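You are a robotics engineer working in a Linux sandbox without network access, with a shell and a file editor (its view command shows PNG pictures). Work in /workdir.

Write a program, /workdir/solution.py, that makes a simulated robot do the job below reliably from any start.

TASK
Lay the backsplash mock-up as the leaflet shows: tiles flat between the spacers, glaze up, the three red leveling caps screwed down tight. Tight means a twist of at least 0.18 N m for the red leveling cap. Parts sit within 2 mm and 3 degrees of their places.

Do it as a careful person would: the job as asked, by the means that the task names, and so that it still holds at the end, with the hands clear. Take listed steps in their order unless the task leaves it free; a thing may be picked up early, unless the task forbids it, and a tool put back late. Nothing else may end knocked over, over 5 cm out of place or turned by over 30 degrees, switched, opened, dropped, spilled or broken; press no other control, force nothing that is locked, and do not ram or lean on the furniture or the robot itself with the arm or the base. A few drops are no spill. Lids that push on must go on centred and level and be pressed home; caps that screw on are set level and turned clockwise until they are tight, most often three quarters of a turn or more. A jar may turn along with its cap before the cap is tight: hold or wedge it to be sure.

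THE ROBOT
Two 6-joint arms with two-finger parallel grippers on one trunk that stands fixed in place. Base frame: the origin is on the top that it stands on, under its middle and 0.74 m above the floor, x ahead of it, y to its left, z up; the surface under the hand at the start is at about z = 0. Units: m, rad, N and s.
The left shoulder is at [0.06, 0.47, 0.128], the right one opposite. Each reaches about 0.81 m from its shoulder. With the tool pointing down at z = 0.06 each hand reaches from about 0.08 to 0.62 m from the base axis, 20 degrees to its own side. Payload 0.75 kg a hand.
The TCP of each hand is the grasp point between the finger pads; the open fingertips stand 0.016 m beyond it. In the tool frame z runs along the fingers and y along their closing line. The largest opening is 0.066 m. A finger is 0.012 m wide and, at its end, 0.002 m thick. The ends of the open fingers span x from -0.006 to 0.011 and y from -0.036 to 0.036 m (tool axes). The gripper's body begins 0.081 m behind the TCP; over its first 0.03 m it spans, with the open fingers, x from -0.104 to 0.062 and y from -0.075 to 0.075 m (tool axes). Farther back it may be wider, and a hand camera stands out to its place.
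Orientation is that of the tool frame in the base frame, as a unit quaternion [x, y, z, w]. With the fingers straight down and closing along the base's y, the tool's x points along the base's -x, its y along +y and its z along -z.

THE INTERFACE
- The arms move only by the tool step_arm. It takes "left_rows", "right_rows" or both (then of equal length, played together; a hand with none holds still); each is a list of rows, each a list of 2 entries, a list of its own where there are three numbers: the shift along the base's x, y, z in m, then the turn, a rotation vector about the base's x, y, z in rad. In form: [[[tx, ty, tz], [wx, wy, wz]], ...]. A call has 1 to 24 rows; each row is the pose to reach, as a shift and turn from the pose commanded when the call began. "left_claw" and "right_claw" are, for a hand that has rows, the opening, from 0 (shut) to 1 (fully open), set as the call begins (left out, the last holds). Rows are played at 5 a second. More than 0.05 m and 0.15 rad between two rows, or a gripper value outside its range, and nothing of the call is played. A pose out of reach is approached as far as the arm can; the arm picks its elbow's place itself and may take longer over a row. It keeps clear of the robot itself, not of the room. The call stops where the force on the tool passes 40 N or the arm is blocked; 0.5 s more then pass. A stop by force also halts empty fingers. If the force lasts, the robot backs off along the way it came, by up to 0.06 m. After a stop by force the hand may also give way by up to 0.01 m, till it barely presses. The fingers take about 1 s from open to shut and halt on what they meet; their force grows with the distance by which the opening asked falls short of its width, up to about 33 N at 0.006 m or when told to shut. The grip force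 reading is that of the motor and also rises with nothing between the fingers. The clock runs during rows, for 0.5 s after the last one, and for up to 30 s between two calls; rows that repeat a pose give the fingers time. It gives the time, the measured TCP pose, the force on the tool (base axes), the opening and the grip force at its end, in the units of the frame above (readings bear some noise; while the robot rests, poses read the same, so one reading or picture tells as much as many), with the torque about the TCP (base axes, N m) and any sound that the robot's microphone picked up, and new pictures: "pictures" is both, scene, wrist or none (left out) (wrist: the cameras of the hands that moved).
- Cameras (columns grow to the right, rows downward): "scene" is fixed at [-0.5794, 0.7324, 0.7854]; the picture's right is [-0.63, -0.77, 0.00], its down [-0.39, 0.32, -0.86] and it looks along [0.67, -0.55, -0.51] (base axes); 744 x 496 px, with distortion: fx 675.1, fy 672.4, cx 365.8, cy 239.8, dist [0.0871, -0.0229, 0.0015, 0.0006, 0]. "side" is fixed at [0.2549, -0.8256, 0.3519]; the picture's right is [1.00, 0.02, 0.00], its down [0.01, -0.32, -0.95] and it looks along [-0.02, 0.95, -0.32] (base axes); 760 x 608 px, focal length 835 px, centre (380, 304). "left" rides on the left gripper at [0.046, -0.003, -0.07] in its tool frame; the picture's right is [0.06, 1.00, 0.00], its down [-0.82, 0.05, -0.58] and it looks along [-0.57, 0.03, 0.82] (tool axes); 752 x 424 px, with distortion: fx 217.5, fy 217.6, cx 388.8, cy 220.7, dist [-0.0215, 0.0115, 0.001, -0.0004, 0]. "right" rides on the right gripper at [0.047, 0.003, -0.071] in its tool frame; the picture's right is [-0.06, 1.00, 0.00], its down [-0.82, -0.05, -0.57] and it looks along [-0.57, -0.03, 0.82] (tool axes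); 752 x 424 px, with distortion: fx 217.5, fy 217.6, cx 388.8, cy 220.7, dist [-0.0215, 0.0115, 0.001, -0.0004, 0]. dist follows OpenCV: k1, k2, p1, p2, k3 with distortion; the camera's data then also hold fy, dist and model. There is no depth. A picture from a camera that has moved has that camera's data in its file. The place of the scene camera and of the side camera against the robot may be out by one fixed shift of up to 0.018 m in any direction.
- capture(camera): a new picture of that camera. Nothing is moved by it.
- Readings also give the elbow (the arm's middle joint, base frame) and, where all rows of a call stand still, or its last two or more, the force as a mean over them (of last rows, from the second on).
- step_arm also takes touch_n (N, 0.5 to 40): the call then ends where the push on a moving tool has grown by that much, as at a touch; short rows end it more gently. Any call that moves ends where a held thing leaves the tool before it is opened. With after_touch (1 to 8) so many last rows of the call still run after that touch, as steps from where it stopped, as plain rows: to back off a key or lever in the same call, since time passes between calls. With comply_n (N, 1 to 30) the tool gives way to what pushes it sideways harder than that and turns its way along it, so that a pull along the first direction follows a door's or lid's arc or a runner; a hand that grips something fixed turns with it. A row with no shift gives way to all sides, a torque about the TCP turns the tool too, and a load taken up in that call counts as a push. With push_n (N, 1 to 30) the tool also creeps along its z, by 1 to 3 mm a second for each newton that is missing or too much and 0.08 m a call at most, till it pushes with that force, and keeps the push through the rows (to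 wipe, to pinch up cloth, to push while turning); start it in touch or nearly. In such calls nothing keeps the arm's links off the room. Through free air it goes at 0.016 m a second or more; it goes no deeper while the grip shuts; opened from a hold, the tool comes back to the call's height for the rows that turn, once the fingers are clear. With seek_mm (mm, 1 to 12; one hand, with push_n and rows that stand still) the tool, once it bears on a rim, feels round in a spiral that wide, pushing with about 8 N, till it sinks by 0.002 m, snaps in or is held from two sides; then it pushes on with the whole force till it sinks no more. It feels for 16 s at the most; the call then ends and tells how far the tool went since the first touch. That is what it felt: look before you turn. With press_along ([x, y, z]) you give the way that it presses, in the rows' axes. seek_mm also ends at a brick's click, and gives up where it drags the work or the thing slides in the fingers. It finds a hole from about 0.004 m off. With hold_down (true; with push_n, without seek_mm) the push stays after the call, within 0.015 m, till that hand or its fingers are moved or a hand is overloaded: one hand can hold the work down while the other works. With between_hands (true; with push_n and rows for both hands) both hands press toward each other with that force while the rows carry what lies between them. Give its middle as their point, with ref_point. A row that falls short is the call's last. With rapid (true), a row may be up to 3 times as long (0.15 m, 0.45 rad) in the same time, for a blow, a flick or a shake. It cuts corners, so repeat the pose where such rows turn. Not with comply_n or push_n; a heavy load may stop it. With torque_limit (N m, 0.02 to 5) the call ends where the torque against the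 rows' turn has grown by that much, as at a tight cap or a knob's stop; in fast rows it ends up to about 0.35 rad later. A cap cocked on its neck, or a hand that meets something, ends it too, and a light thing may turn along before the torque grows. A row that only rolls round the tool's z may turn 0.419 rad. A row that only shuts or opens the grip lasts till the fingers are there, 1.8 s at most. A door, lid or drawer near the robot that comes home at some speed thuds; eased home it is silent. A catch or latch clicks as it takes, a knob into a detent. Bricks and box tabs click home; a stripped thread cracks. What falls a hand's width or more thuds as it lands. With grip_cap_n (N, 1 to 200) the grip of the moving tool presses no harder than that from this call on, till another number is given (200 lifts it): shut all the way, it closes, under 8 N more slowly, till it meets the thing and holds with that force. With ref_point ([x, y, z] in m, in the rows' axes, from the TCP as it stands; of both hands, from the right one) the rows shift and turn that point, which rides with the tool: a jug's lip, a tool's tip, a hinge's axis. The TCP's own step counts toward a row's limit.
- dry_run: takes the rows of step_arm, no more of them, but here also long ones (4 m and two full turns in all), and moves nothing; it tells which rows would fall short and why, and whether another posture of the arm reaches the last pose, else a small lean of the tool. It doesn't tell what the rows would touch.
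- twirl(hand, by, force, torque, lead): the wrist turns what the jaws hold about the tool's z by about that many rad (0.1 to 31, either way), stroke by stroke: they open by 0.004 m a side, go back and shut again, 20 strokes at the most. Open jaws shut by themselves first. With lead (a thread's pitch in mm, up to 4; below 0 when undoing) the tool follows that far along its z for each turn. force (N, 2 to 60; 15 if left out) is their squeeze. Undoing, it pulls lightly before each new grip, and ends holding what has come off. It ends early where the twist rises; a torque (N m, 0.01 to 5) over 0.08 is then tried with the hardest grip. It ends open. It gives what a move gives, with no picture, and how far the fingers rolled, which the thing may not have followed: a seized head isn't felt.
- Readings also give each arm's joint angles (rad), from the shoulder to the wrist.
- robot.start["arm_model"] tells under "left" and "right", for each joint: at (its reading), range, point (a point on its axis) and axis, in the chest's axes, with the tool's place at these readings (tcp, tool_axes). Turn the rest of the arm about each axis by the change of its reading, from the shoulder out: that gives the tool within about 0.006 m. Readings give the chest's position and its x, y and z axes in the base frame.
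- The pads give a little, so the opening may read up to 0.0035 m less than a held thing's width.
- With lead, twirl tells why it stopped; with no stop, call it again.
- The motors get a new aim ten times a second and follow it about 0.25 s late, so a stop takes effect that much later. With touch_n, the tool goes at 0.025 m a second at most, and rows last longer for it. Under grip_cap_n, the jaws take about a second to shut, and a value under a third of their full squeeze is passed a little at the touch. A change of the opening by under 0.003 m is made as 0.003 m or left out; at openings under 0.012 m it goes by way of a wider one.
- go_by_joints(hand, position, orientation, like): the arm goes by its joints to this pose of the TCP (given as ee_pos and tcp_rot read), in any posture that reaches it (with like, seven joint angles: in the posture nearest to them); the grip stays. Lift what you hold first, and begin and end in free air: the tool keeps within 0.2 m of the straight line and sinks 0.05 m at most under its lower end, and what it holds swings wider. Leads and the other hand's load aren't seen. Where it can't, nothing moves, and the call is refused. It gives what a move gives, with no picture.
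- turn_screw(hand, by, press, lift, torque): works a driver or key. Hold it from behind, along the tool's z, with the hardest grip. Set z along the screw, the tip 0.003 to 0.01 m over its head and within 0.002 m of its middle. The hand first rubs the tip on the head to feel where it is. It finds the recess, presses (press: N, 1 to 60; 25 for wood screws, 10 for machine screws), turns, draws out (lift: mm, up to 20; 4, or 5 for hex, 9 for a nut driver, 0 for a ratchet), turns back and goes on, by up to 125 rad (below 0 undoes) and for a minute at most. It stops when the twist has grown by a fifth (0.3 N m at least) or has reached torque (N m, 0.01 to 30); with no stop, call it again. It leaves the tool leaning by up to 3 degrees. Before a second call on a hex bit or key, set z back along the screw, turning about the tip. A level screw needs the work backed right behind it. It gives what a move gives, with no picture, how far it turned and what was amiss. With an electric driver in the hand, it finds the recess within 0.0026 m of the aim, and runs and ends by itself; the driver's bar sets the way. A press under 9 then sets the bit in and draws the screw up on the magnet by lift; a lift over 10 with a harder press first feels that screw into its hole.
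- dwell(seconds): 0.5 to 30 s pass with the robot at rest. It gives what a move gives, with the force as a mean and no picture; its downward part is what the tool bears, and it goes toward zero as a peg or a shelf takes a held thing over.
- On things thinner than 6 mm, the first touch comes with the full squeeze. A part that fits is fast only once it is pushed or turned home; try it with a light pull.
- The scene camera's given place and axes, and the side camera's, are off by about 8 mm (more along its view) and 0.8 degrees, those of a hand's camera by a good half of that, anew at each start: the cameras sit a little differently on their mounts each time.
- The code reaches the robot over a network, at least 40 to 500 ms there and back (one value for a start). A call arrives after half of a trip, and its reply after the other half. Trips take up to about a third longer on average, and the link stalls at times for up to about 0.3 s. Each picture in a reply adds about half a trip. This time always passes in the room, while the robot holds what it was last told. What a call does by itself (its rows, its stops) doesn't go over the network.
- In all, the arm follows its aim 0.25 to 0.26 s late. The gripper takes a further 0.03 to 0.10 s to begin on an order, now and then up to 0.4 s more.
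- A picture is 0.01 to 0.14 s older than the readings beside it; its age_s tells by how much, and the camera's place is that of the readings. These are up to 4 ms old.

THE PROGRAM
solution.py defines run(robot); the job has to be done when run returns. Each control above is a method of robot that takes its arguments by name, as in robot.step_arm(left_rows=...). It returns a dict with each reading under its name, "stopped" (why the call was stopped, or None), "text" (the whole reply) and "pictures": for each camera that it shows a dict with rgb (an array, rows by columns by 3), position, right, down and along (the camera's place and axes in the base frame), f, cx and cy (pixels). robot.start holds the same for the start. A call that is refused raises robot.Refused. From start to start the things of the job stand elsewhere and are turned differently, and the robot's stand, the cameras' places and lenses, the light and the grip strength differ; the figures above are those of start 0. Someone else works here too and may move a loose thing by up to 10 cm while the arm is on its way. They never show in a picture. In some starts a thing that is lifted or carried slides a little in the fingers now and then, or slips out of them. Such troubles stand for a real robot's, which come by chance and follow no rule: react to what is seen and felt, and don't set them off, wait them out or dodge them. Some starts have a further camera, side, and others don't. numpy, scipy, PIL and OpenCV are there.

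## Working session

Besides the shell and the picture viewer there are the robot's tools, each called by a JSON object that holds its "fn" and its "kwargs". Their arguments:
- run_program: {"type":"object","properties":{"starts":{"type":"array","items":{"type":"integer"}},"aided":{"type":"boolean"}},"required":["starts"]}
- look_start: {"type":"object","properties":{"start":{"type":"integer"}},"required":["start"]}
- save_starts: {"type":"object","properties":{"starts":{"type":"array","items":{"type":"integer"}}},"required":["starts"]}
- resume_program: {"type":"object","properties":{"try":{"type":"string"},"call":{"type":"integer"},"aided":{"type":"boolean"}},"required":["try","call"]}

Start 0 reads:
t: 0.0
left_ee_pos: [0.3326, 0.1167, 0.2216]
left_tcp_rot: [0.003, 1.0, 0.007, -0.005]
left_contact_force: [-0.2, 0.1, 0.1]
left_moment: [-0.01, -0.05, -0.01]
left_opening: 0.0659
left_grip_force: 0.0
left_joint angles: [0.915, 0.319, 0.0, 1.161, 0.0, 1.679, 0.908]
left_elbow: [0.1519, 0.3509, 0.3941]
right_ee_pos: [0.2661, -0.1117, 0.2223]
right_tcp_rot: [-0.002, 1.0, -0.006, -0.003]
right_contact_force: [-0.3, 0.0, 1.0]
right_moment: [-0.04, -0.04, -0.02]
right_opening: 0.0659
right_grip_force: 0.1
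right_joint angles: [1.049, 0.195, 0.0, 1.339, 0.002, 1.623, 1.044]
right_elbow: [0.118, -0.369, 0.411]
chest position: [0.0, 0.0001, 0.1279]
chest axes: [[1.0, -0.0002, 0.0], [0.0002, 1.0, 0.0], [0.0, 0.0, 1.0]]
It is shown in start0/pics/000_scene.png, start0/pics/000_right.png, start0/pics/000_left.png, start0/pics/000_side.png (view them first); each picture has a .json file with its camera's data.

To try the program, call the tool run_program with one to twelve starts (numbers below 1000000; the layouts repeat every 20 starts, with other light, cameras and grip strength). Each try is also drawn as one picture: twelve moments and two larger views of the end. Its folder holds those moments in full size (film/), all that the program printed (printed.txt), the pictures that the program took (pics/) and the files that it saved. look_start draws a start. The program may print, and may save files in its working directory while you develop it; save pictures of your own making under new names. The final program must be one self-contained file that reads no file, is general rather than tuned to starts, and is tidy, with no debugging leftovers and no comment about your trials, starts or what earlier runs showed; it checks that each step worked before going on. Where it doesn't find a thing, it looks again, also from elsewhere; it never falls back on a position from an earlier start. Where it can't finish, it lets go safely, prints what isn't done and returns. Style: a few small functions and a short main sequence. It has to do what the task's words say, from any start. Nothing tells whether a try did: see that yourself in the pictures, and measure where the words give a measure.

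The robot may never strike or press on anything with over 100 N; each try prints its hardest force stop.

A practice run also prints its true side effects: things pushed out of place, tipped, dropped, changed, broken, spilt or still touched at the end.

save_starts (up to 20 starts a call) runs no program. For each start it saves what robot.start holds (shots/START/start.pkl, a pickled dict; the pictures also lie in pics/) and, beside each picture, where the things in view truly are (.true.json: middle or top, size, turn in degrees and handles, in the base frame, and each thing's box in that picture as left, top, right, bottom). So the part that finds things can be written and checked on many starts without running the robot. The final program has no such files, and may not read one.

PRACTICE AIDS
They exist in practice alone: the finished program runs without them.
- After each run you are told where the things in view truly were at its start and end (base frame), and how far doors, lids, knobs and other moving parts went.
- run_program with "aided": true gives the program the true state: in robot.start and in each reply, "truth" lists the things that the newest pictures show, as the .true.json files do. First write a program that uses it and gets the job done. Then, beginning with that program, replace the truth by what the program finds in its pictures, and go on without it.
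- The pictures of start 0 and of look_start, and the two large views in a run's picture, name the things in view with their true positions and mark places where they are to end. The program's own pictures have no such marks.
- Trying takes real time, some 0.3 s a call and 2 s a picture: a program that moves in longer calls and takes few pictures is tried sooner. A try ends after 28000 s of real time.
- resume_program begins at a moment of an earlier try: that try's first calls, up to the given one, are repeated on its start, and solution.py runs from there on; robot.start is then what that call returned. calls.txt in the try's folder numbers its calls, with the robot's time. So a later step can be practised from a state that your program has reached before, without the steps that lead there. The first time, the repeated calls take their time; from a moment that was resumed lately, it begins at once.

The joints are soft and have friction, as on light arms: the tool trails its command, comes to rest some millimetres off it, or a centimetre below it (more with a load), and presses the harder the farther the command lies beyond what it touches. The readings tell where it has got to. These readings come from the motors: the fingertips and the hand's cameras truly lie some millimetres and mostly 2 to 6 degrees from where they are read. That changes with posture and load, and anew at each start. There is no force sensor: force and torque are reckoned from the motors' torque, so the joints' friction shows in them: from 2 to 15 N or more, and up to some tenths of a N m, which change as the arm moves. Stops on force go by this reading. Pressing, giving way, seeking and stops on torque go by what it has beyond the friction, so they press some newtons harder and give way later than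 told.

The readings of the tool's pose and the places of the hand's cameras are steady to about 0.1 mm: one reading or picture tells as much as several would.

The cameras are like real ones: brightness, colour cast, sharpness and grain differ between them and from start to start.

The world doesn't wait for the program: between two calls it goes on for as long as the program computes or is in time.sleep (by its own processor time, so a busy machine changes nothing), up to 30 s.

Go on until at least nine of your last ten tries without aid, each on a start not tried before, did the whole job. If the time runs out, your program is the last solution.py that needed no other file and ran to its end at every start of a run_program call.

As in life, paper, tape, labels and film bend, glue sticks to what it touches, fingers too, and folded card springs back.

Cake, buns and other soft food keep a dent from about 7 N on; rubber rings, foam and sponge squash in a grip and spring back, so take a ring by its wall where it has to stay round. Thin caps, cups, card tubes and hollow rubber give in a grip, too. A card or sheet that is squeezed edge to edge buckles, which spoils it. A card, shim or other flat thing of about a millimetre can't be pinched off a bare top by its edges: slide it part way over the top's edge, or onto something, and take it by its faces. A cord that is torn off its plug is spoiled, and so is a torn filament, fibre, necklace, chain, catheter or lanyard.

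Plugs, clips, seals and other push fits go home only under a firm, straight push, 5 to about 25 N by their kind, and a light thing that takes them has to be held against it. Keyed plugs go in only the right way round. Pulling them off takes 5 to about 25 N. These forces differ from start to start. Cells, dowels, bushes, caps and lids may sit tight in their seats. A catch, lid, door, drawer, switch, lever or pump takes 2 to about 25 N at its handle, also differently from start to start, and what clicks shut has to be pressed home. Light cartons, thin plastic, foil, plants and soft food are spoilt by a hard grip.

```bash
cd /workdir; ls -laR . | head -50; cat start0/pics/*.json; nproc; free -g; python3 -V
```

```text
.:
total 16
drwxr-xr-x  4 agent agent 4096 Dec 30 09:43 .
drwxr-xr-x 22 root  root  4096 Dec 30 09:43 ..
drwxr-xr-x  2 agent agent 4096 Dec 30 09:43 pics
drwxr-xr-x  3 agent agent 4096 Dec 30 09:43 start0

./pics:
total 8
drwxr-xr-x 2 agent agent 4096 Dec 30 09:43 .
drwxr-xr-x 4 agent agent 4096 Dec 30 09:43 ..

./start0:
total 12
drwxr-xr-x 3 agent agent 4096 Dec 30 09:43 .
drwxr-xr-x 4 agent agent 4096 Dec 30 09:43 ..
drwxr-xr-x 2 agent agent 4096 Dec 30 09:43 pics

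./start0/pics:
total 2324
drwxr-xr-x 2 agent agent   4096 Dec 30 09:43 .
drwxr-xr-x 3 agent agent   4096 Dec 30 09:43 ..
-rw-r--r-- 1 agent agent    276 Jan  1  1970 000_left.json
-rw-r--r-- 1 agent agent 524242 Jan  1  1970 000_left.png
-rw-r--r-- 1 agent agent    279 Jan  1  1970 000_right.json
-rw-r--r-- 1 agent agent 471381 Jan  1  1970 000_right.png
-rw-r--r-- 1 agent agent    277 Jan  1  1970 000_scene.json
-rw-r--r-- 1 agent agent 591347 Jan  1  1970 000_scene.png
-rw-r--r-- 1 agent agent    198 Jan  1  1970 000_side.json
-rw-r--r-- 1 agent agent 761305 Jan  1  1970 000_side.png
{"position": [0.2863, 0.1127, 0.2915], "right": [-0.0534, 0.9985, 0.0132], "down": [0.8221, 0.0364, 0.5683], "along": [0.5669, 0.0412, -0.8227], "f": 217.5, "cx": 388.8, "cy": 220.7, "fy": 217.6, "dist": [-0.0215, 0.0115, 0.001, -0.0004, 0], "model": "radial", "age_s": 0.029}{"position": [0.2199, -0.1089, 0.2941], "right": [0.0571, 0.9983, -0.0137], "down": [0.8204, -0.0392, 0.5703], "along": [0.5689, -0.0438, -0.8213], "f": 217.5, "cx": 388.8, "cy": 220.7, "fy": 217.6, "dist": [-0.0215, 0.0115, 0.001, -0.0004, 0], "model": "radial", "age_s": 0.031}{"position": [-0.5794, 0.7324, 0.7854], "right": [-0.6345, -0.7729, 0.0], "down": [-0.3905, 0.3205, -0.863], "along": [0.6671, -0.5476, -0.5052], "f": 675.1, "cx": 365.8, "cy": 239.8, "fy": 672.4, "dist": [0.0871, -0.0229, 0.0015, 0.0006, 0], "model": "radial", "age_s": 0.055}{"position": [0.2549, -0.8256, 0.3519], "right": [0.9997, 0.0235, 0.0], "down": [0.0074, -0.3162, -0.9487], "along": [-0.0223, 0.9484, -0.3163], "f": 835.2, "cx": 380.0, "cy": 304.0, "age_s": 0.075}2
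               total        used        free      shared  buff/cache   available
Mem:               3           0           3           0           0           3
Swap:              0           0           0
Python 3.13.15
```

View /workdir/start0/pics/000_scene.png

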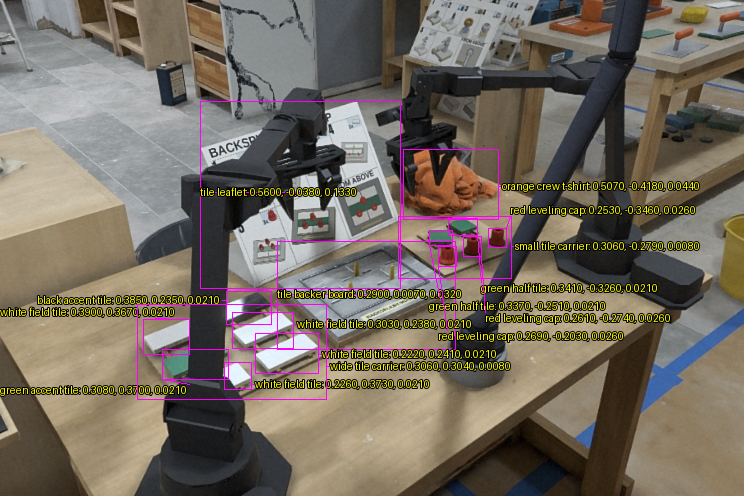

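View /workdir/start0/pics/000_right.png

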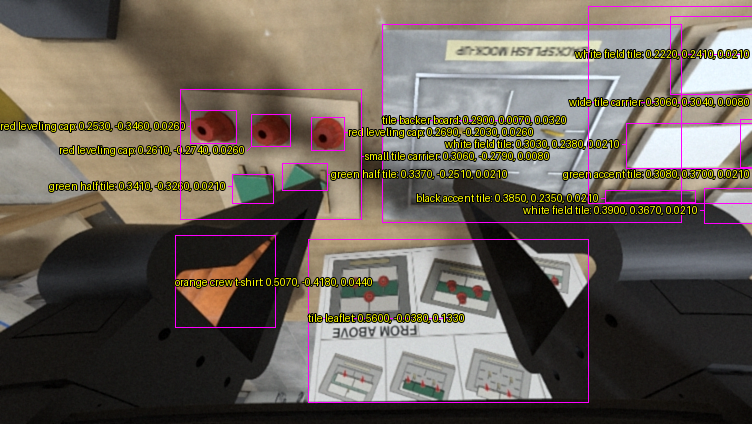

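View /workdir/start0/pics/000_left.png

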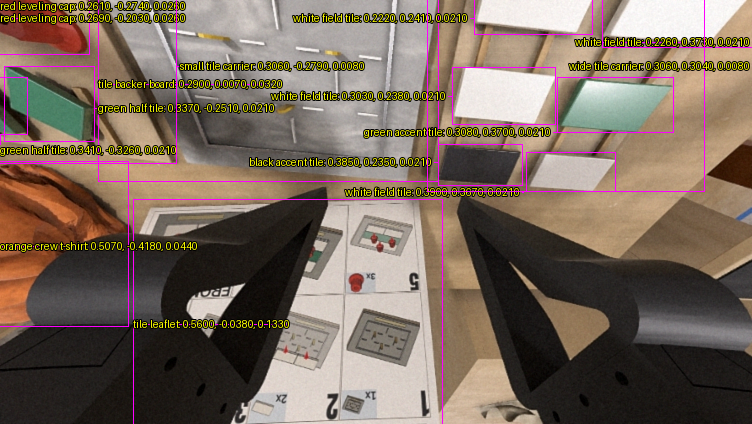

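View /workdir/start0/pics/000_side.png

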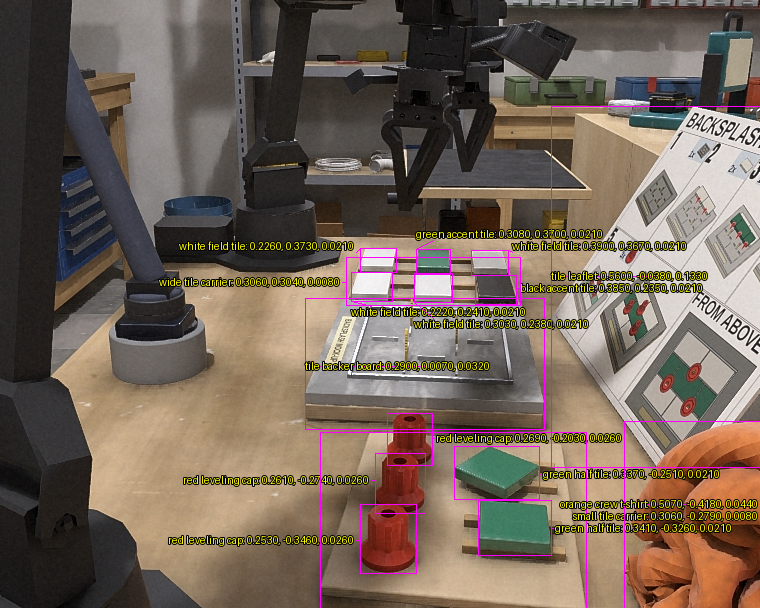

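{"fn": "save_starts", "kwargs": {"starts": [0,1,2,3,4,5,6,7,8,9,10,11,12,13,14,15,16,17,18,19]}}

```text
shots/0: start.pkl, pics/000_scene.true.json, pics/000_right.true.json, pics/000_left.true.json, pics/000_side.true.json
shots/1: start.pkl, pics/000_scene.true.json, pics/000_right.true.json, pics/000_left.true.json, pics/000_side.true.json
shots/2: start.pkl, pics/000_scene.true.json, pics/000_right.true.json, pics/000_left.true.json, pics/000_side.true.json
shots/3: start.pkl, pics/000_scene.true.json, pics/000_right.true.json, pics/000_left.true.json, pics/000_side.true.json
shots/4: start.pkl, pics/000_scene.true.json, pics/000_right.true.json, pics/000_left.true.json, pics/000_side.true.json
shots/5: start.pkl, pics/000_scene.true.json, pics/000_right.true.json, pics/000_left.true.json, pics/000_side.true.json
shots/6: start.pkl, pics/000_scene.true.json, pics/000_right.true.json, pics/000_left.true.json, pics/000_side.true.json
shots/7: start.pkl, pics/000_scene.true.json, pics/000_right.true.json, pics/000_left.true.json, pics/000_side.true.json
shots/8: start.pkl, pics/000_scene.true.json, pics/000_right.true.json, pics/000_left.true.json, pics/000_side.true.json
shots/9: start.pkl, pics/000_scene.true.json, pics/000_right.true.json, pics/000_left.true.json, pics/000_side.true.json
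shots/10: start.pkl, pics/000_scene.true.json, pics/000_right.true.json, pics/000_left.true.json, pics/000_side.true.json
shots/11: start.pkl, pics/000_scene.true.json, pics/000_right.true.json, pics/000_left.true.json, pics/000_side.true.json
shots/12: start.pkl, pics/000_scene.true.json, pics/000_right.true.json, pics/000_left.true.json, pics/000_side.true.json
shots/13: start.pkl, pics/000_scene.true.json, pics/000_right.true.json, pics/000_left.true.json, pics/000_side.true.json
shots/14: start.pkl, pics/000_scene.true.json, pics/000_right.true.json, pics/000_left.true.json, pics/000_side.true.json
shots/15: start.pkl, pics/000_scene.true.json, pics/000_right.true.json, pics/000_left.true.json, pics/000_side.true.json
shots/16: start.pkl, pics/000_scene.true.json, pics/000_right.true.json, pics/000_left.true.json, pics/000_side.true.json
shots/17: start.pkl, pics/000_scene.true.json, pics/000_right.true.json, pics/000_left.true.json, pics/000_side.true.json
shots/18: start.pkl, pics/000_scene.true.json, pics/000_right.true.json, pics/000_left.true.json, pics/000_side.true.json
shots/19: start.pkl, pics/000_scene.true.json, pics/000_right.true.json, pics/000_left.true.json, pics/000_side.true.json
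```

{"fn": "look_start", "kwargs": {"start": 1}}

```text
t: 0.0
left_ee_pos: [0.3327, 0.1155, 0.2207]
left_tcp_rot: [0.003, 1.0, 0.007, -0.004]
left_contact_force: [-0.2, -1.4, 0.5]
left_moment: [0.03, 0.02, 0.01]
left_opening: 0.066
left_grip_force: 0.0
left_joint angles: [0.915, 0.323, 0.0, 1.161, 0.0, 1.676, 0.909]
left_elbow: [0.1521, 0.3499, 0.3942]
right_ee_pos: [0.2941, -0.1955, 0.2903]
right_tcp_rot: [-0.003, 1.0, -0.004, -0.004]
right_contact_force: [-0.1, 0.1, -0.6]
right_moment: [-0.01, 0.0, -0.02]
right_opening: 0.066
right_grip_force: 0.0
right_joint angles: [0.864, 0.035, 0.0, 1.319, 0.002, 1.799, 0.859]
right_elbow: [0.105, -0.417, 0.4259]
chest position: [-0.0001, -0.0001, 0.1279]
chest axes: [[1.0, -0.0002, 0.0], [0.0002, 1.0, 0.0], [0.0, 0.0, 1.0]]
pictures: runs/002_start1/pics/000_scene.png, runs/002_start1/pics/000_right.png, runs/002_start1/pics/000_left.png, runs/002_start1/pics/000_side.png
```

```bash
cd /workdir; ls shots/0 shots/0/pics; cat shots/0/pics/000_scene.true.json; echo; python3 -c "
import pickle
d=pickle.load(open('shots/0/start.pkl','rb'))
for k,v in d.items():
    if k=='pictures':
        for c,p in v.items(): print(c,{a:(b if a!='rgb' else b.shape) for a,b in p.items()})
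    else: print(k,v)
"; pip list 2>/dev/null
```

```text
shots/0:
pics
start.pkl

shots/0/pics:
000_left.json
000_left.png
000_left.true.json
000_right.json
000_right.png
000_right.true.json
000_scene.json
000_scene.png
000_scene.true.json
000_side.json
000_side.png
000_side.true.json
{"time_s": 0.0, "things": [{"name": "tile backer board", "centre": [0.29, 0.007, 0.032], "size": [0.28, 0.22, 0.063], "yaw": -94.0, "tilt": 0, "foot_top_z": [0.0, 0.063], "box": [277, 241, 455, 349]}, {"name": "white field tile", "centre": [0.226, 0.373, 0.021], "size": [0.099, 0.048, 0.01], "yaw": -92.0, "tilt": 0, "foot_top_z": [0.016, 0.026], "box": [224, 362, 251, 389]}, {"name": "white field tile", "centre": [0.222, 0.241, 0.021], "size": [0.099, 0.048, 0.01], "yaw": -92.0, "tilt": 0, "foot_top_z": [0.016, 0.026], "box": [255, 333, 318, 373]}, {"name": "white field tile", "centre": [0.303, 0.238, 0.021], "size": [0.099, 0.048, 0.01], "yaw": -92.0, "tilt": 0, "foot_top_z": [0.016, 0.026], "box": [232, 312, 293, 348]}, {"name": "white field tile", "centre": [0.39, 0.367, 0.021], "size": [0.099, 0.048, 0.01], "yaw": -92.0, "tilt": 0, "foot_top_z": [0.016, 0.026], "box": [143, 319, 189, 354]}, {"name": "green accent tile", "centre": [0.308, 0.37, 0.021], "size": [0.099, 0.048, 0.01], "yaw": -92.0, "tilt": 0, "foot_top_z": [0.016, 0.026], "box": [162, 349, 228, 379]}, {"name": "green half tile", "centre": [0.337, -0.251, 0.021], "size": [0.048, 0.048, 0.01], "yaw": 140.0, "tilt": 0, "foot_top_z": [0.016, 0.026], "box": [429, 230, 452, 245]}, {"name": "green half tile", "centre": [0.341, -0.326, 0.021], "size": [0.048, 0.048, 0.01], "yaw": -96.0, "tilt": 0, "foot_top_z": [0.016, 0.026], "box": [448, 218, 477, 235]}, {"name": "red leveling cap", "centre": [0.269, -0.203, 0.026], "size": [0.037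, 0.037, 0.033], "yaw": -96.0, "tilt": 0, "foot_top_z": [0.009, 0.042], "box": [438, 246, 456, 266]}, {"name": "red leveling cap", "centre": [0.261, -0.274, 0.026], "size": [0.037, 0.037, 0.033], "yaw": -96.0, "tilt": 0, "foot_top_z": [0.009, 0.042], "box": [463, 236, 481, 256]}, {"name": "red leveling cap", "centre": [0.253, -0.346, 0.026], "size": [0.037, 0.037, 0.033], "yaw": -96.0, "tilt": 0, "foot_top_z": [0.009, 0.042], "box": [488, 228, 506, 247]}, {"name": "black accent tile", "centre": [0.385, 0.235, 0.021], "size": [0.099, 0.048, 0.01], "yaw": -92.0, "tilt": 0, "foot_top_z": [0.016, 0.026], "box": [226, 291, 271, 324]}, {"name": "small tile carrier", "centre": [0.306, -0.279, 0.008], "size": [0.22, 0.17, 0.016], "yaw": -96.0, "tilt": 0, "foot_top_z": [0.0, 0.016], "box": [398, 216, 511, 278]}, {"name": "wide tile carrier", "centre": [0.306, 0.304, 0.008], "size": [0.25, 0.23, 0.016], "yaw": -92.0, "tilt": 0, "foot_top_z": [0.0, 0.016], "box": [137, 304, 326, 399]}, {"name": "tile leaflet", "centre": [0.56, -0.038, 0.133], "size": [0.42, 0.193, 0.265], "yaw": -86.0, "tilt": 0, "foot_top_z": [0.0, 0.265], "box": [200, 101, 400, 288]}, {"name": "orange crew t-shirt", "centre": [0.507, -0.418, 0.044], "corners": [[0.591, -0.518, 0.002], [0.57, -0.342, 0.061], [0.417, -0.347, 0.003], [0.442, -0.565, 0.007]], "top_z": 0.144, "own_corners": [[0.413, -0.425, 0.003], [0.517, -0.399, 0.002], [0.426, -0.546, 0.012], [0.438, -0.358, 0.001]], "lies_open": 0.12, "neck": [0.617, -0.449, 0.005], "box": [403, 149, 498, 219]}]}
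stopped None
text t: 0.0
left_ee_pos: [0.3326, 0.1167, 0.2216]
left_tcp_rot: [0.003, 1.0, 0.007, -0.005]
left_contact_force: [-0.2, 0.1, 0.1]
left_moment: [-0.01, -0.05, -0.01]
left_opening: 0.0659
left_grip_force: 0.0
left_joint angles: [0.915, 0.319, 0.0, 1.161, 0.0, 1.679, 0.908]
left_elbow: [0.1519, 0.3509, 0.3941]
right_ee_pos: [0.2661, -0.1117, 0.2223]
right_tcp_rot: [-0.002, 1.0, -0.006, -0.003]
right_contact_force: [-0.3, 0.0, 1.0]
right_moment: [-0.04, -0.04, -0.02]
right_opening: 0.0659
right_grip_force: 0.1
right_joint angles: [1.049, 0.195, 0.0, 1.339, 0.002, 1.623, 1.044]
right_elbow: [0.118, -0.369, 0.411]
chest position: [0.0, 0.0001, 0.1279]
chest axes: [[1.0, -0.0002, 0.0], [0.0002, 1.0, 0.0], [0.0, 0.0, 1.0]]
t 0.0
left_ee_pos [0.3326, 0.1167, 0.2216]
left_tcp_rot [0.003, 1.0, 0.007, -0.005]
left_contact_force [-0.2, 0.1, 0.1]
left_moment [-0.01, -0.05, -0.01]
left_opening 0.0659
left_grip_force 0.0
left_joint angles [0.915, 0.319, 0.0, 1.161, 0.0, 1.679, 0.908]
left_elbow [0.1519, 0.3509, 0.3941]
right_ee_pos [0.2661, -0.1117, 0.2223]
right_tcp_rot [-0.002, 1.0, -0.006, -0.003]
right_contact_force [-0.3, 0.0, 1.0]
right_moment [-0.04, -0.04, -0.02]
right_opening 0.0659
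right_grip_force 0.1
right_joint angles [1.049, 0.195, 0.0, 1.339, 0.002, 1.623, 1.044]
right_elbow [0.118, -0.369, 0.411]
chest position [0.0, 0.0001, 0.1279]
chest axes [[1.0, -0.0002, 0.0], [0.0002, 1.0, 0.0], [0.0, 0.0, 1.0]]
scene {'position': array([-0.5794,  0.7324,  0.7854]), 'right': array([-0.6345, -0.7729,  0.    ]), 'down': array([-0.3905,  0.3205, -0.863 ]), 'along': array([ 0.6671, -0.5476, -0.5052]), 'f': 675.1, 'cx': 365.8, 'cy': 239.8, 'fy': 672.4, 'dist': array([ 0.0871, -0.0229,  0.0015,  0.0006,  0.    ]), 'model': 'radial', 'age_s': 0.055, 'rgb': (496, 744, 3)}
right {'position': array([ 0.2199, -0.1089,  0.2941]), 'right': array([ 0.0571,  0.9983, -0.0137]), 'down': array([ 0.8204, -0.0392,  0.5703]), 'along': array([ 0.5689, -0.0438, -0.8213]), 'f': 217.5, 'cx': 388.8, 'cy': 220.7, 'fy': 217.6, 'dist': array([-0.0215,  0.0115,  0.001 , -0.0004,  0.    ]), 'model': 'radial', 'age_s': 0.031, 'rgb': (424, 752, 3)}
left {'position': array([0.2863, 0.1127, 0.2915]), 'right': array([-0.0534,  0.9985,  0.0132]), 'down': array([0.8221, 0.0364, 0.5683]), 'along': array([ 0.5669,  0.0412, -0.8227]), 'f': 217.5, 'cx': 388.8, 'cy': 220.7, 'fy': 217.6, 'dist': array([-0.0215,  0.0115,  0.001 , -0.0004,  0.    ]), 'model': 'radial', 'age_s': 0.029, 'rgb': (424, 752, 3)}
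side {'position': array([ 0.2549, -0.8256,  0.3519]), 'right': array([0.9997, 0.0235, 0.    ]), 'down': array([ 0.0074, -0.3162, -0.9487]), 'along': array([-0.0223,  0.9484, -0.3163]), 'f': 835.2, 'cx': 380.0, 'cy': 304.0, 'age_s': 0.075, 'rgb': (608, 760, 3)}
arm_model {'left': {'at': [0.91368, 0.3194, 0.0, 1.16082, 0.00035, 1.67848, 0.90722], 'range': [[-3.05433, 3.05433], [-1.81514, 1.22173], [0.0, 0.0], [0.03491, 3.10669], [-3.05433, 3.05433], [-1.8326, 2.19911], [-3.05433, 3.05433]], 'point': [[0.06, 0.47, -0.048], [0.06, 0.47, 0.0], [0.06, 0.47, 0.0], [0.1521, 0.3506, 0.2662], [0.2737, 0.1929, 0.2842], [0.3346, 0.1141, 0.2933], [0.3334, 0.1155, 0.1885]], 'axis': [[0.0, 0.0, -1.0], [0.7918, 0.6108, 0.0], [0.0, 0.0, 0.0], [0.7918, 0.6108, 0.0], [-0.6083, 0.7886, -0.0904], [0.7918, 0.6108, -0.0004], [0.0107, -0.0133, 0.9999]], 'slides': [False, False, False, False, False, False, False], 'tcp': [0.3325, 0.1167, 0.0936], 'tool_axes': [[-0.9999, 0.0057, 0.01], [0.0058, 0.9999, 0.0133], [-0.01, 0.0133, -0.9999]]}, 'right': {'at': [1.04842, 0.19478, 0.0, 1.33849, 0.00087, 1.62298, 1.04441], 'range': [[-3.05433, 3.05433], [-1.81514, 1.22173], [0.0, 0.0], [0.03491, 3.10669], [-3.05433, 3.05433], [-1.8326, 2.19911], [-3.05433, 3.05433]], 'point': [[0.06, -0.47, -0.048], [0.06, -0.47, 0.0], [0.06, -0.47, 0.0], [0.1181, -0.369, 0.2828], [0.2178, -0.1958, 0.2903], [0.2677, -0.1092, 0.2941], [0.2668, -0.1105, 0.1894]], 'axis': [[0.0, 0.0, 1.0], [-0.8667, 0.4989, 0.0], [0.0, 0.0, 0.0], [-0.8667, 0.4989, 0.0], [0.4985, 0.8661, 0.0375], [-0.8667, 0.4988, 0.0009], [-0.0081, -0.0123, -0.9999]], 'slides': [False, False, False, False, False, False, False], 'tcp': [0.2661, -0.1117, 0.0944], 'tool_axes': [[-1.0, -0.0033, 0.0073], [-0.0034, 0.9999, -0.0123], [-0.0073, -0.0123, -0.9999]]}}
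```

View /workdir/runs/002_start1/pics/000_scene.png

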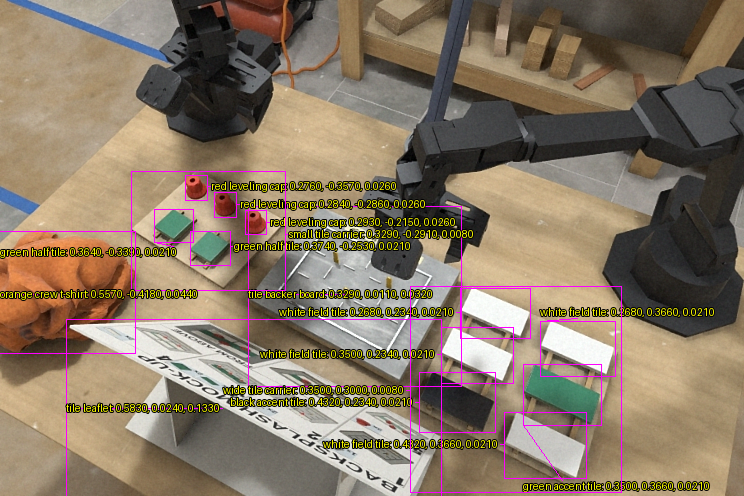

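View /workdir/runs/002_start1/pics/000_right.png

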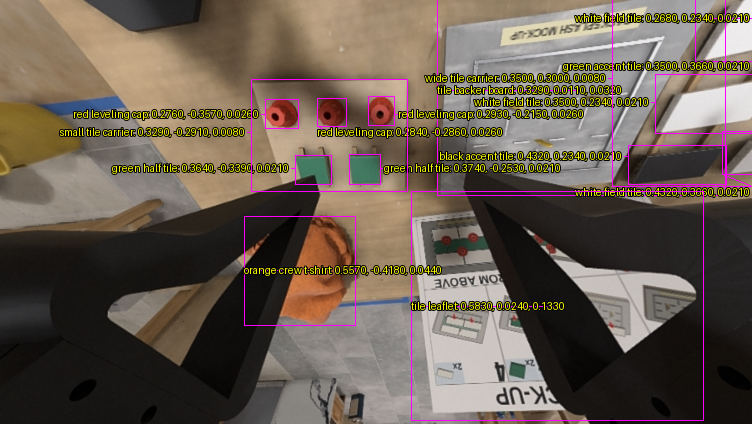

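```bash
cd /workdir; cat > tab.py <<'E'
import json,pickle,glob,numpy as np,cv2
for s in range(20):
    th={}
    for f in glob.glob(f'shots/{s}/pics/*.true.json'):
        for t in json.load(open(f))['things']:
            th[(t['name'],tuple(t['centre']))]=t
    d=pickle.load(open(f'shots/{s}/start.pkl','rb'))
    print('== start',s,list(d['pictures']),d['left_ee_pos'],d['right_ee_pos'],d['chest position'], d['arm_model']['left']['point'][0],d['arm_model']['right']['point'][0])
    for k in sorted(th):
        t=th[k]; print('  ',t['name'],t['centre'],t.get('size'),t.get('yaw'),t.get('tilt'))
E
python3 tab.py > tab.txt; grep -E "==|backer|carrier|leaflet" tab.txt; cut -d'[' -f1 tab.txt | grep -v == | sort | uniq -c
python3 - <<'E'
import pickle,cv2,numpy as np
for cam in ['scene','right','left','side']:
  for part in range(2):
    ims=[]
    for s in range(part*10,part*10+10):
        d=pickle.load(open(f'/workdir/shots/{s}/start.pkl','rb'))
        if cam in d['pictures']:
            im=cv2.resize(d['pictures'][cam]['rgb'][:,:,::-1],(600,400) if cam in('scene','side') else (600,340),interpolation=cv2.INTER_AREA).copy()
            cv2.putText(im,str(s),(5,25),0,0.9,(0,255,255),2); ims.append(im)
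    while len(ims)%3: ims.append(ims[0]*0)
    cv2.imwrite(f'/workdir/pics/m_{cam}{part}.png',np.vstack([np.hstack(ims[i:i+3]) for i in range(0,len(ims),3)]))
E
```

```text
== start 0 ['scene', 'right', 'left', 'side'] [0.3326, 0.1167, 0.2216] [0.2661, -0.1117, 0.2223] [0.0, 0.0001, 0.1279] [0.06, 0.47, -0.048] [0.06, -0.47, -0.048]
   small tile carrier [0.306, -0.279, 0.008] [0.22, 0.17, 0.016] -96.0 0
   tile backer board [0.29, 0.007, 0.032] [0.28, 0.22, 0.063] -94.0 0
   tile leaflet [0.56, -0.038, 0.133] [0.42, 0.193, 0.265] -86.0 0
   wide tile carrier [0.306, 0.304, 0.008] [0.25, 0.23, 0.016] -92.0 0
== start 1 ['scene', 'right', 'left', 'side'] [0.3327, 0.1155, 0.2207] [0.2941, -0.1955, 0.2903] [-0.0001, -0.0001, 0.1279] [0.06, 0.47, -0.048] [0.06, -0.47, -0.048]
   small tile carrier [0.329, -0.291, 0.008] [0.22, 0.17, 0.016] -97.0 0
   tile backer board [0.329, 0.011, 0.032] [0.28, 0.22, 0.063] -93.0 0
   tile leaflet [0.583, 0.024, 0.133] [0.42, 0.193, 0.265] -90.0 0
   wide tile carrier [0.35, 0.3, 0.008] [0.25, 0.23, 0.016] -90.0 0
== start 2 ['scene', 'right', 'left', 'side'] [0.2785, 0.0739, 0.2681] [0.3577, -0.2144, 0.2225] [-0.0001, -0.0, 0.1279] [0.06, 0.47, -0.048] [0.06, -0.47, -0.048]
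   small tile carrier [0.339, -0.275, 0.008] [0.22, 0.17, 0.016] -86.0 0
   tile backer board [0.317, -0.005, 0.032] [0.28, 0.22, 0.063] 176.0 0
   tile leaflet [0.609, 0.056, 0.133] [0.42, 0.193, 0.265] -88.0 0
   wide tile carrier [0.358, 0.295, 0.008] [0.25, 0.23, 0.016] -91.0 0
== start 3 ['scene', 'right', 'left', 'side'] [0.2813, 0.0633, 0.2637] [0.3029, -0.1813, 0.2704] [-0.0, 0.0, 0.1281] [0.06, 0.47, -0.048] [0.06, -0.47, -0.048]
   small tile carrier [0.337, -0.296, 0.008] [0.22, 0.17, 0.016] -79.0 0
   tile backer board [0.352, 0.003, 0.032] [0.28, 0.22, 0.063] -83.0 0
   tile leaflet [0.605, -0.019, 0.133] [0.42, 0.193, 0.265] -91.0 0
   wide tile carrier [0.35, 0.3, 0.008] [0.25, 0.23, 0.016] -90.0 0
== start 4 ['scene', 'right', 'left', 'side'] [0.3247, 0.1372, 0.2212] [0.3198, -0.1481, 0.2211] [0.0001, 0.0, 0.1279] [0.06, 0.47, -0.048] [0.06, -0.47, -0.048]
   small tile carrier [0.34, -0.28, 0.008] [0.22, 0.17, 0.016] -90.0 0
   tile backer board [0.31, 0.003, 0.032] [0.28, 0.22, 0.063] -89.0 0
   tile leaflet [0.601, 0.049, 0.133] [0.42, 0.193, 0.265] -91.0 0
   wide tile carrier [0.357, 0.305, 0.008] [0.25, 0.23, 0.016] -88.0 0
== start 5 ['scene', 'right', 'left', 'side'] [0.3444, 0.0745, 0.2206] [0.3828, -0.2837, 0.2228] [-0.0, 0.0002, 0.1281] [0.06, 0.47, -0.048] [0.06, -0.47, -0.048]
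   small tile carrier [0.32, -0.312, 0.008] [0.22, 0.17, 0.016] -80.0 0
   tile backer board [0.295, -0.005, 0.032] [0.28, 0.22, 0.063] 169.0 0
   tile leaflet [0.601, 0.023, 0.133] [0.42, 0.193, 0.265] -88.0 0
   wide tile carrier [0.358, 0.3, 0.008] [0.25, 0.23, 0.016] -90.0 0
== start 6 ['scene', 'right', 'left', 'side'] [0.3427, 0.0805, 0.2205] [0.3578, -0.2128, 0.2213] [-0.0, -0.0001, 0.1281] [0.06, 0.47, -0.048] [0.06, -0.47, -0.048]
   small tile carrier [0.332, -0.297, 0.008] [0.22, 0.17, 0.016] -85.0 0
   tile backer board [0.324, -0.01, 0.032] [0.28, 0.22, 0.063] -91.0 0
   tile leaflet [0.593, 0.007, 0.133] [0.42, 0.193, 0.265] -88.0 0
   wide tile carrier [0.35, 0.3, 0.008] [0.25, 0.23, 0.016] -90.0 0
== start 7 ['scene', 'right', 'left', 'side'] [0.3427, 0.0816, 0.2209] [0.3703, -0.192, 0.222] [0.0001, -0.0, 0.1281] [0.06, 0.47, -0.048] [0.06, -0.47, -0.048]
   small tile carrier [0.351, -0.274, 0.008] [0.22, 0.17, 0.016] -81.0 0
   tile backer board [0.298, -0.008, 0.032] [0.28, 0.22, 0.063] 173.0 0
   tile leaflet [0.596, -0.025, 0.133] [0.42, 0.193, 0.265] -88.0 0
   wide tile carrier [0.349, 0.296, 0.008] [0.25, 0.23, 0.016] -93.0 0
== start 8 ['scene', 'right', 'left', 'side'] [0.338, 0.0985, 0.2214] [0.3681, -0.1957, 0.222] [0.0, 0.0001, 0.128] [0.06, 0.47, -0.048] [0.06, -0.47, -0.048]
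   small tile carrier [0.33, -0.285, 0.008] [0.22, 0.17, 0.016] -81.0 0
   tile backer board [0.311, 0.004, 0.032] [0.28, 0.22, 0.063] -168.0 0
   tile leaflet [0.605, -0.016, 0.133] [0.42, 0.193, 0.265] -88.0 0
   wide tile carrier [0.355, 0.303, 0.008] [0.25, 0.23, 0.016] -87.0 0
== start 9 ['scene', 'right', 'left', 'side'] [0.3323, 0.1177, 0.2414] [0.3035, -0.1811, 0.2851] [-0.0001, 0.0, 0.1279] [0.06, 0.47, -0.048] [0.06, -0.47, -0.048]
   small tile carrier [0.344, -0.288, 0.008] [0.22, 0.17, 0.016] -88.0 0
   tile backer board [0.325, 0.018, 0.032] [0.28, 0.22, 0.063] -90.0 0
   tile leaflet [0.623, 0.041, 0.133] [0.42, 0.193, 0.265] -90.0 0
   wide tile carrier [0.361, 0.304, 0.008] [0.25, 0.23, 0.016] -92.0 0
== start 10 ['scene', 'right', 'left', 'side'] [0.326, 0.1348, 0.2224] [0.3185, -0.1513, 0.2696] [0.0001, 0.0002, 0.1279] [0.06, 0.47, -0.048] [0.06, -0.47, -0.048]
   small tile carrier [0.345, -0.271, 0.008] [0.22, 0.17, 0.016] -81.0 0
   tile backer board [0.334, 0.006, 0.032] [0.28, 0.22, 0.063] 2.0 0
   tile leaflet [0.619, -0.003, 0.133] [0.42, 0.193, 0.265] -89.0 0
   wide tile carrier [0.35, 0.3, 0.008] [0.25, 0.23, 0.016] -90.0 0
== start 11 ['scene', 'right', 'left', 'side'] [0.3397, 0.0956, 0.2467] [0.2997, -0.1868, 0.2728] [0.0, -0.0001, 0.1281] [0.06, 0.47, -0.048] [0.06, -0.47, -0.048]
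   small tile carrier [0.338, -0.291, 0.008] [0.22, 0.17, 0.016] -91.0 0
   tile backer board [0.292, 0.017, 0.032] [0.28, 0.22, 0.063] -92.0 0
   tile leaflet [0.594, -0.005, 0.133] [0.42, 0.193, 0.265] -94.0 0
   wide tile carrier [0.35, 0.3, 0.008] [0.25, 0.23, 0.016] -90.0 0
== start 12 ['scene', 'right', 'left', 'side'] [0.34, 0.0904, 0.2211] [0.3015, -0.184, 0.2432] [0.0, -0.0001, 0.1278] [0.06, 0.47, -0.048] [0.06, -0.47, -0.048]
   small tile carrier [0.33, -0.281, 0.008] [0.22, 0.17, 0.016] -88.0 0
   tile backer board [0.331, -0.009, 0.032] [0.28, 0.22, 0.063] 173.0 0
   tile leaflet [0.606, 0.02, 0.133] [0.42, 0.193, 0.265] -91.0 0
   wide tile carrier [0.351, 0.297, 0.008] [0.25, 0.23, 0.016] -88.0 0
== start 13 ['scene', 'right', 'left', 'side'] [0.3268, 0.1305, 0.2214] [0.3053, -0.1782, 0.277] [0.0002, 0.0001, 0.1281] [0.06, 0.47, -0.048] [0.06, -0.47, -0.048]
   small tile carrier [0.358, -0.282, 0.008] [0.22, 0.17, 0.016] -94.0 0
   tile backer board [0.304, 0.023, 0.032] [0.28, 0.22, 0.063] 177.0 0
   tile leaflet [0.607, -0.004, 0.133] [0.42, 0.193, 0.265] -85.0 0
   wide tile carrier [0.35, 0.3, 0.008] [0.25, 0.23, 0.016] -90.0 0
== start 14 ['scene', 'right', 'left', 'side'] [0.3168, 0.1554, 0.2224] [0.3343, -0.1122, 0.2217] [0.0001, -0.0, 0.1279] [0.06, 0.47, -0.048] [0.06, -0.47, -0.048]
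   small tile carrier [0.346, -0.223, 0.008] [0.22, 0.17, 0.016] -86.0 0
   tile backer board [0.324, 0.034, 0.032] [0.28, 0.22, 0.063] 3.0 0
   tile leaflet [0.601, 0.099, 0.133] [0.42, 0.193, 0.265] -94.0 0
   wide tile carrier [0.336, 0.349, 0.008] [0.25, 0.23, 0.016] -98.0 0
== start 15 ['scene', 'right', 'left', 'side'] [0.3413, 0.0846, 0.2204] [0.3597, -0.2105, 0.2212] [0.0001, -0.0001, 0.128] [0.06, 0.47, -0.048] [0.06, -0.47, -0.048]
   small tile carrier [0.338, -0.29, 0.008] [0.22, 0.17, 0.016] -94.0 0
   tile backer board [0.335, 0.005, 0.032] [0.28, 0.22, 0.063] -93.0 0
   tile leaflet [0.592, -0.041, 0.133] [0.42, 0.193, 0.265] -93.0 0
   wide tile carrier [0.35, 0.3, 0.008] [0.25, 0.23, 0.016] -90.0 0
== start 16 ['scene', 'right', 'left', 'side'] [0.317, 0.1542, 0.2223] [0.3196, -0.1491, 0.2221] [0.0, 0.0001, 0.128] [0.06, 0.47, -0.048] [0.06, -0.47, -0.048]
   small tile carrier [0.336, -0.257, 0.008] [0.22, 0.17, 0.016] -108.0 0
   tile backer board [0.318, 0.018, 0.032] [0.28, 0.22, 0.063] -2.0 0
   tile leaflet [0.606, 0.024, 0.133] [0.42, 0.193, 0.265] -96.0 0
   wide tile carrier [0.337, 0.295, 0.008] [0.25, 0.23, 0.016] -99.0 0
== start 17 ['scene', 'right', 'left', 'side'] [0.3414, 0.089, 0.2217] [0.2854, -0.2086, 0.2811] [-0.0, -0.0001, 0.1281] [0.06, 0.47, -0.048] [0.06, -0.47, -0.048]
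   small tile carrier [0.348, -0.332, 0.008] [0.22, 0.17, 0.016] -92.0 0
   tile backer board [0.29, -0.046, 0.032] [0.28, 0.22, 0.063] -19.0 0
   tile leaflet [0.612, -0.073, 0.133] [0.42, 0.193, 0.265] -94.0 0
   wide tile carrier [0.347, 0.255, 0.008] [0.25, 0.23, 0.016] -87.0 0
== start 18 ['scene', 'right', 'left', 'side'] [0.3271, 0.1321, 0.2528] [0.3111, -0.166, 0.222] [0.0, -0.0001, 0.1279] [0.06, 0.47, -0.048] [0.06, -0.47, -0.048]
   small tile carrier [0.352, -0.291, 0.008] [0.22, 0.17, 0.016] -92.0 0
   tile backer board [0.314, -0.016, 0.032] [0.28, 0.22, 0.063] 179.0 0
   tile leaflet [0.597, 0.006, 0.133] [0.42, 0.193, 0.265] -92.0 0
   wide tile carrier [0.346, 0.303, 0.008] [0.25, 0.23, 0.016] -96.0 0
== start 19 ['scene', 'right', 'left', 'side'] [0.2876, 0.0224, 0.2198] [0.2984, -0.1891, 0.2835] [0.0, 0.0, 0.128] [0.06, 0.47, -0.048] [0.06, -0.47, -0.048]
   small tile carrier [0.346, -0.333, 0.008] [0.22, 0.17, 0.016] -89.0 0
   tile backer board [0.32, -0.043, 0.032] [0.28, 0.22, 0.063] -85.0 0
   tile leaflet [0.607, -0.005, 0.133] [0.42, 0.193, 0.265] -94.0 0
   wide tile carrier [0.345, 0.253, 0.008] [0.25, 0.23, 0.016] -90.0 0
     20    black accent tile 
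     20    green accent tile 
     40    green half tile 
     20    orange crew t-shirt 
     60    red leveling cap 
     20    small tile carrier 
     20    tile backer board 
     20    tile leaflet 
     80    white field tile 
     20    wide tile carrier 
```

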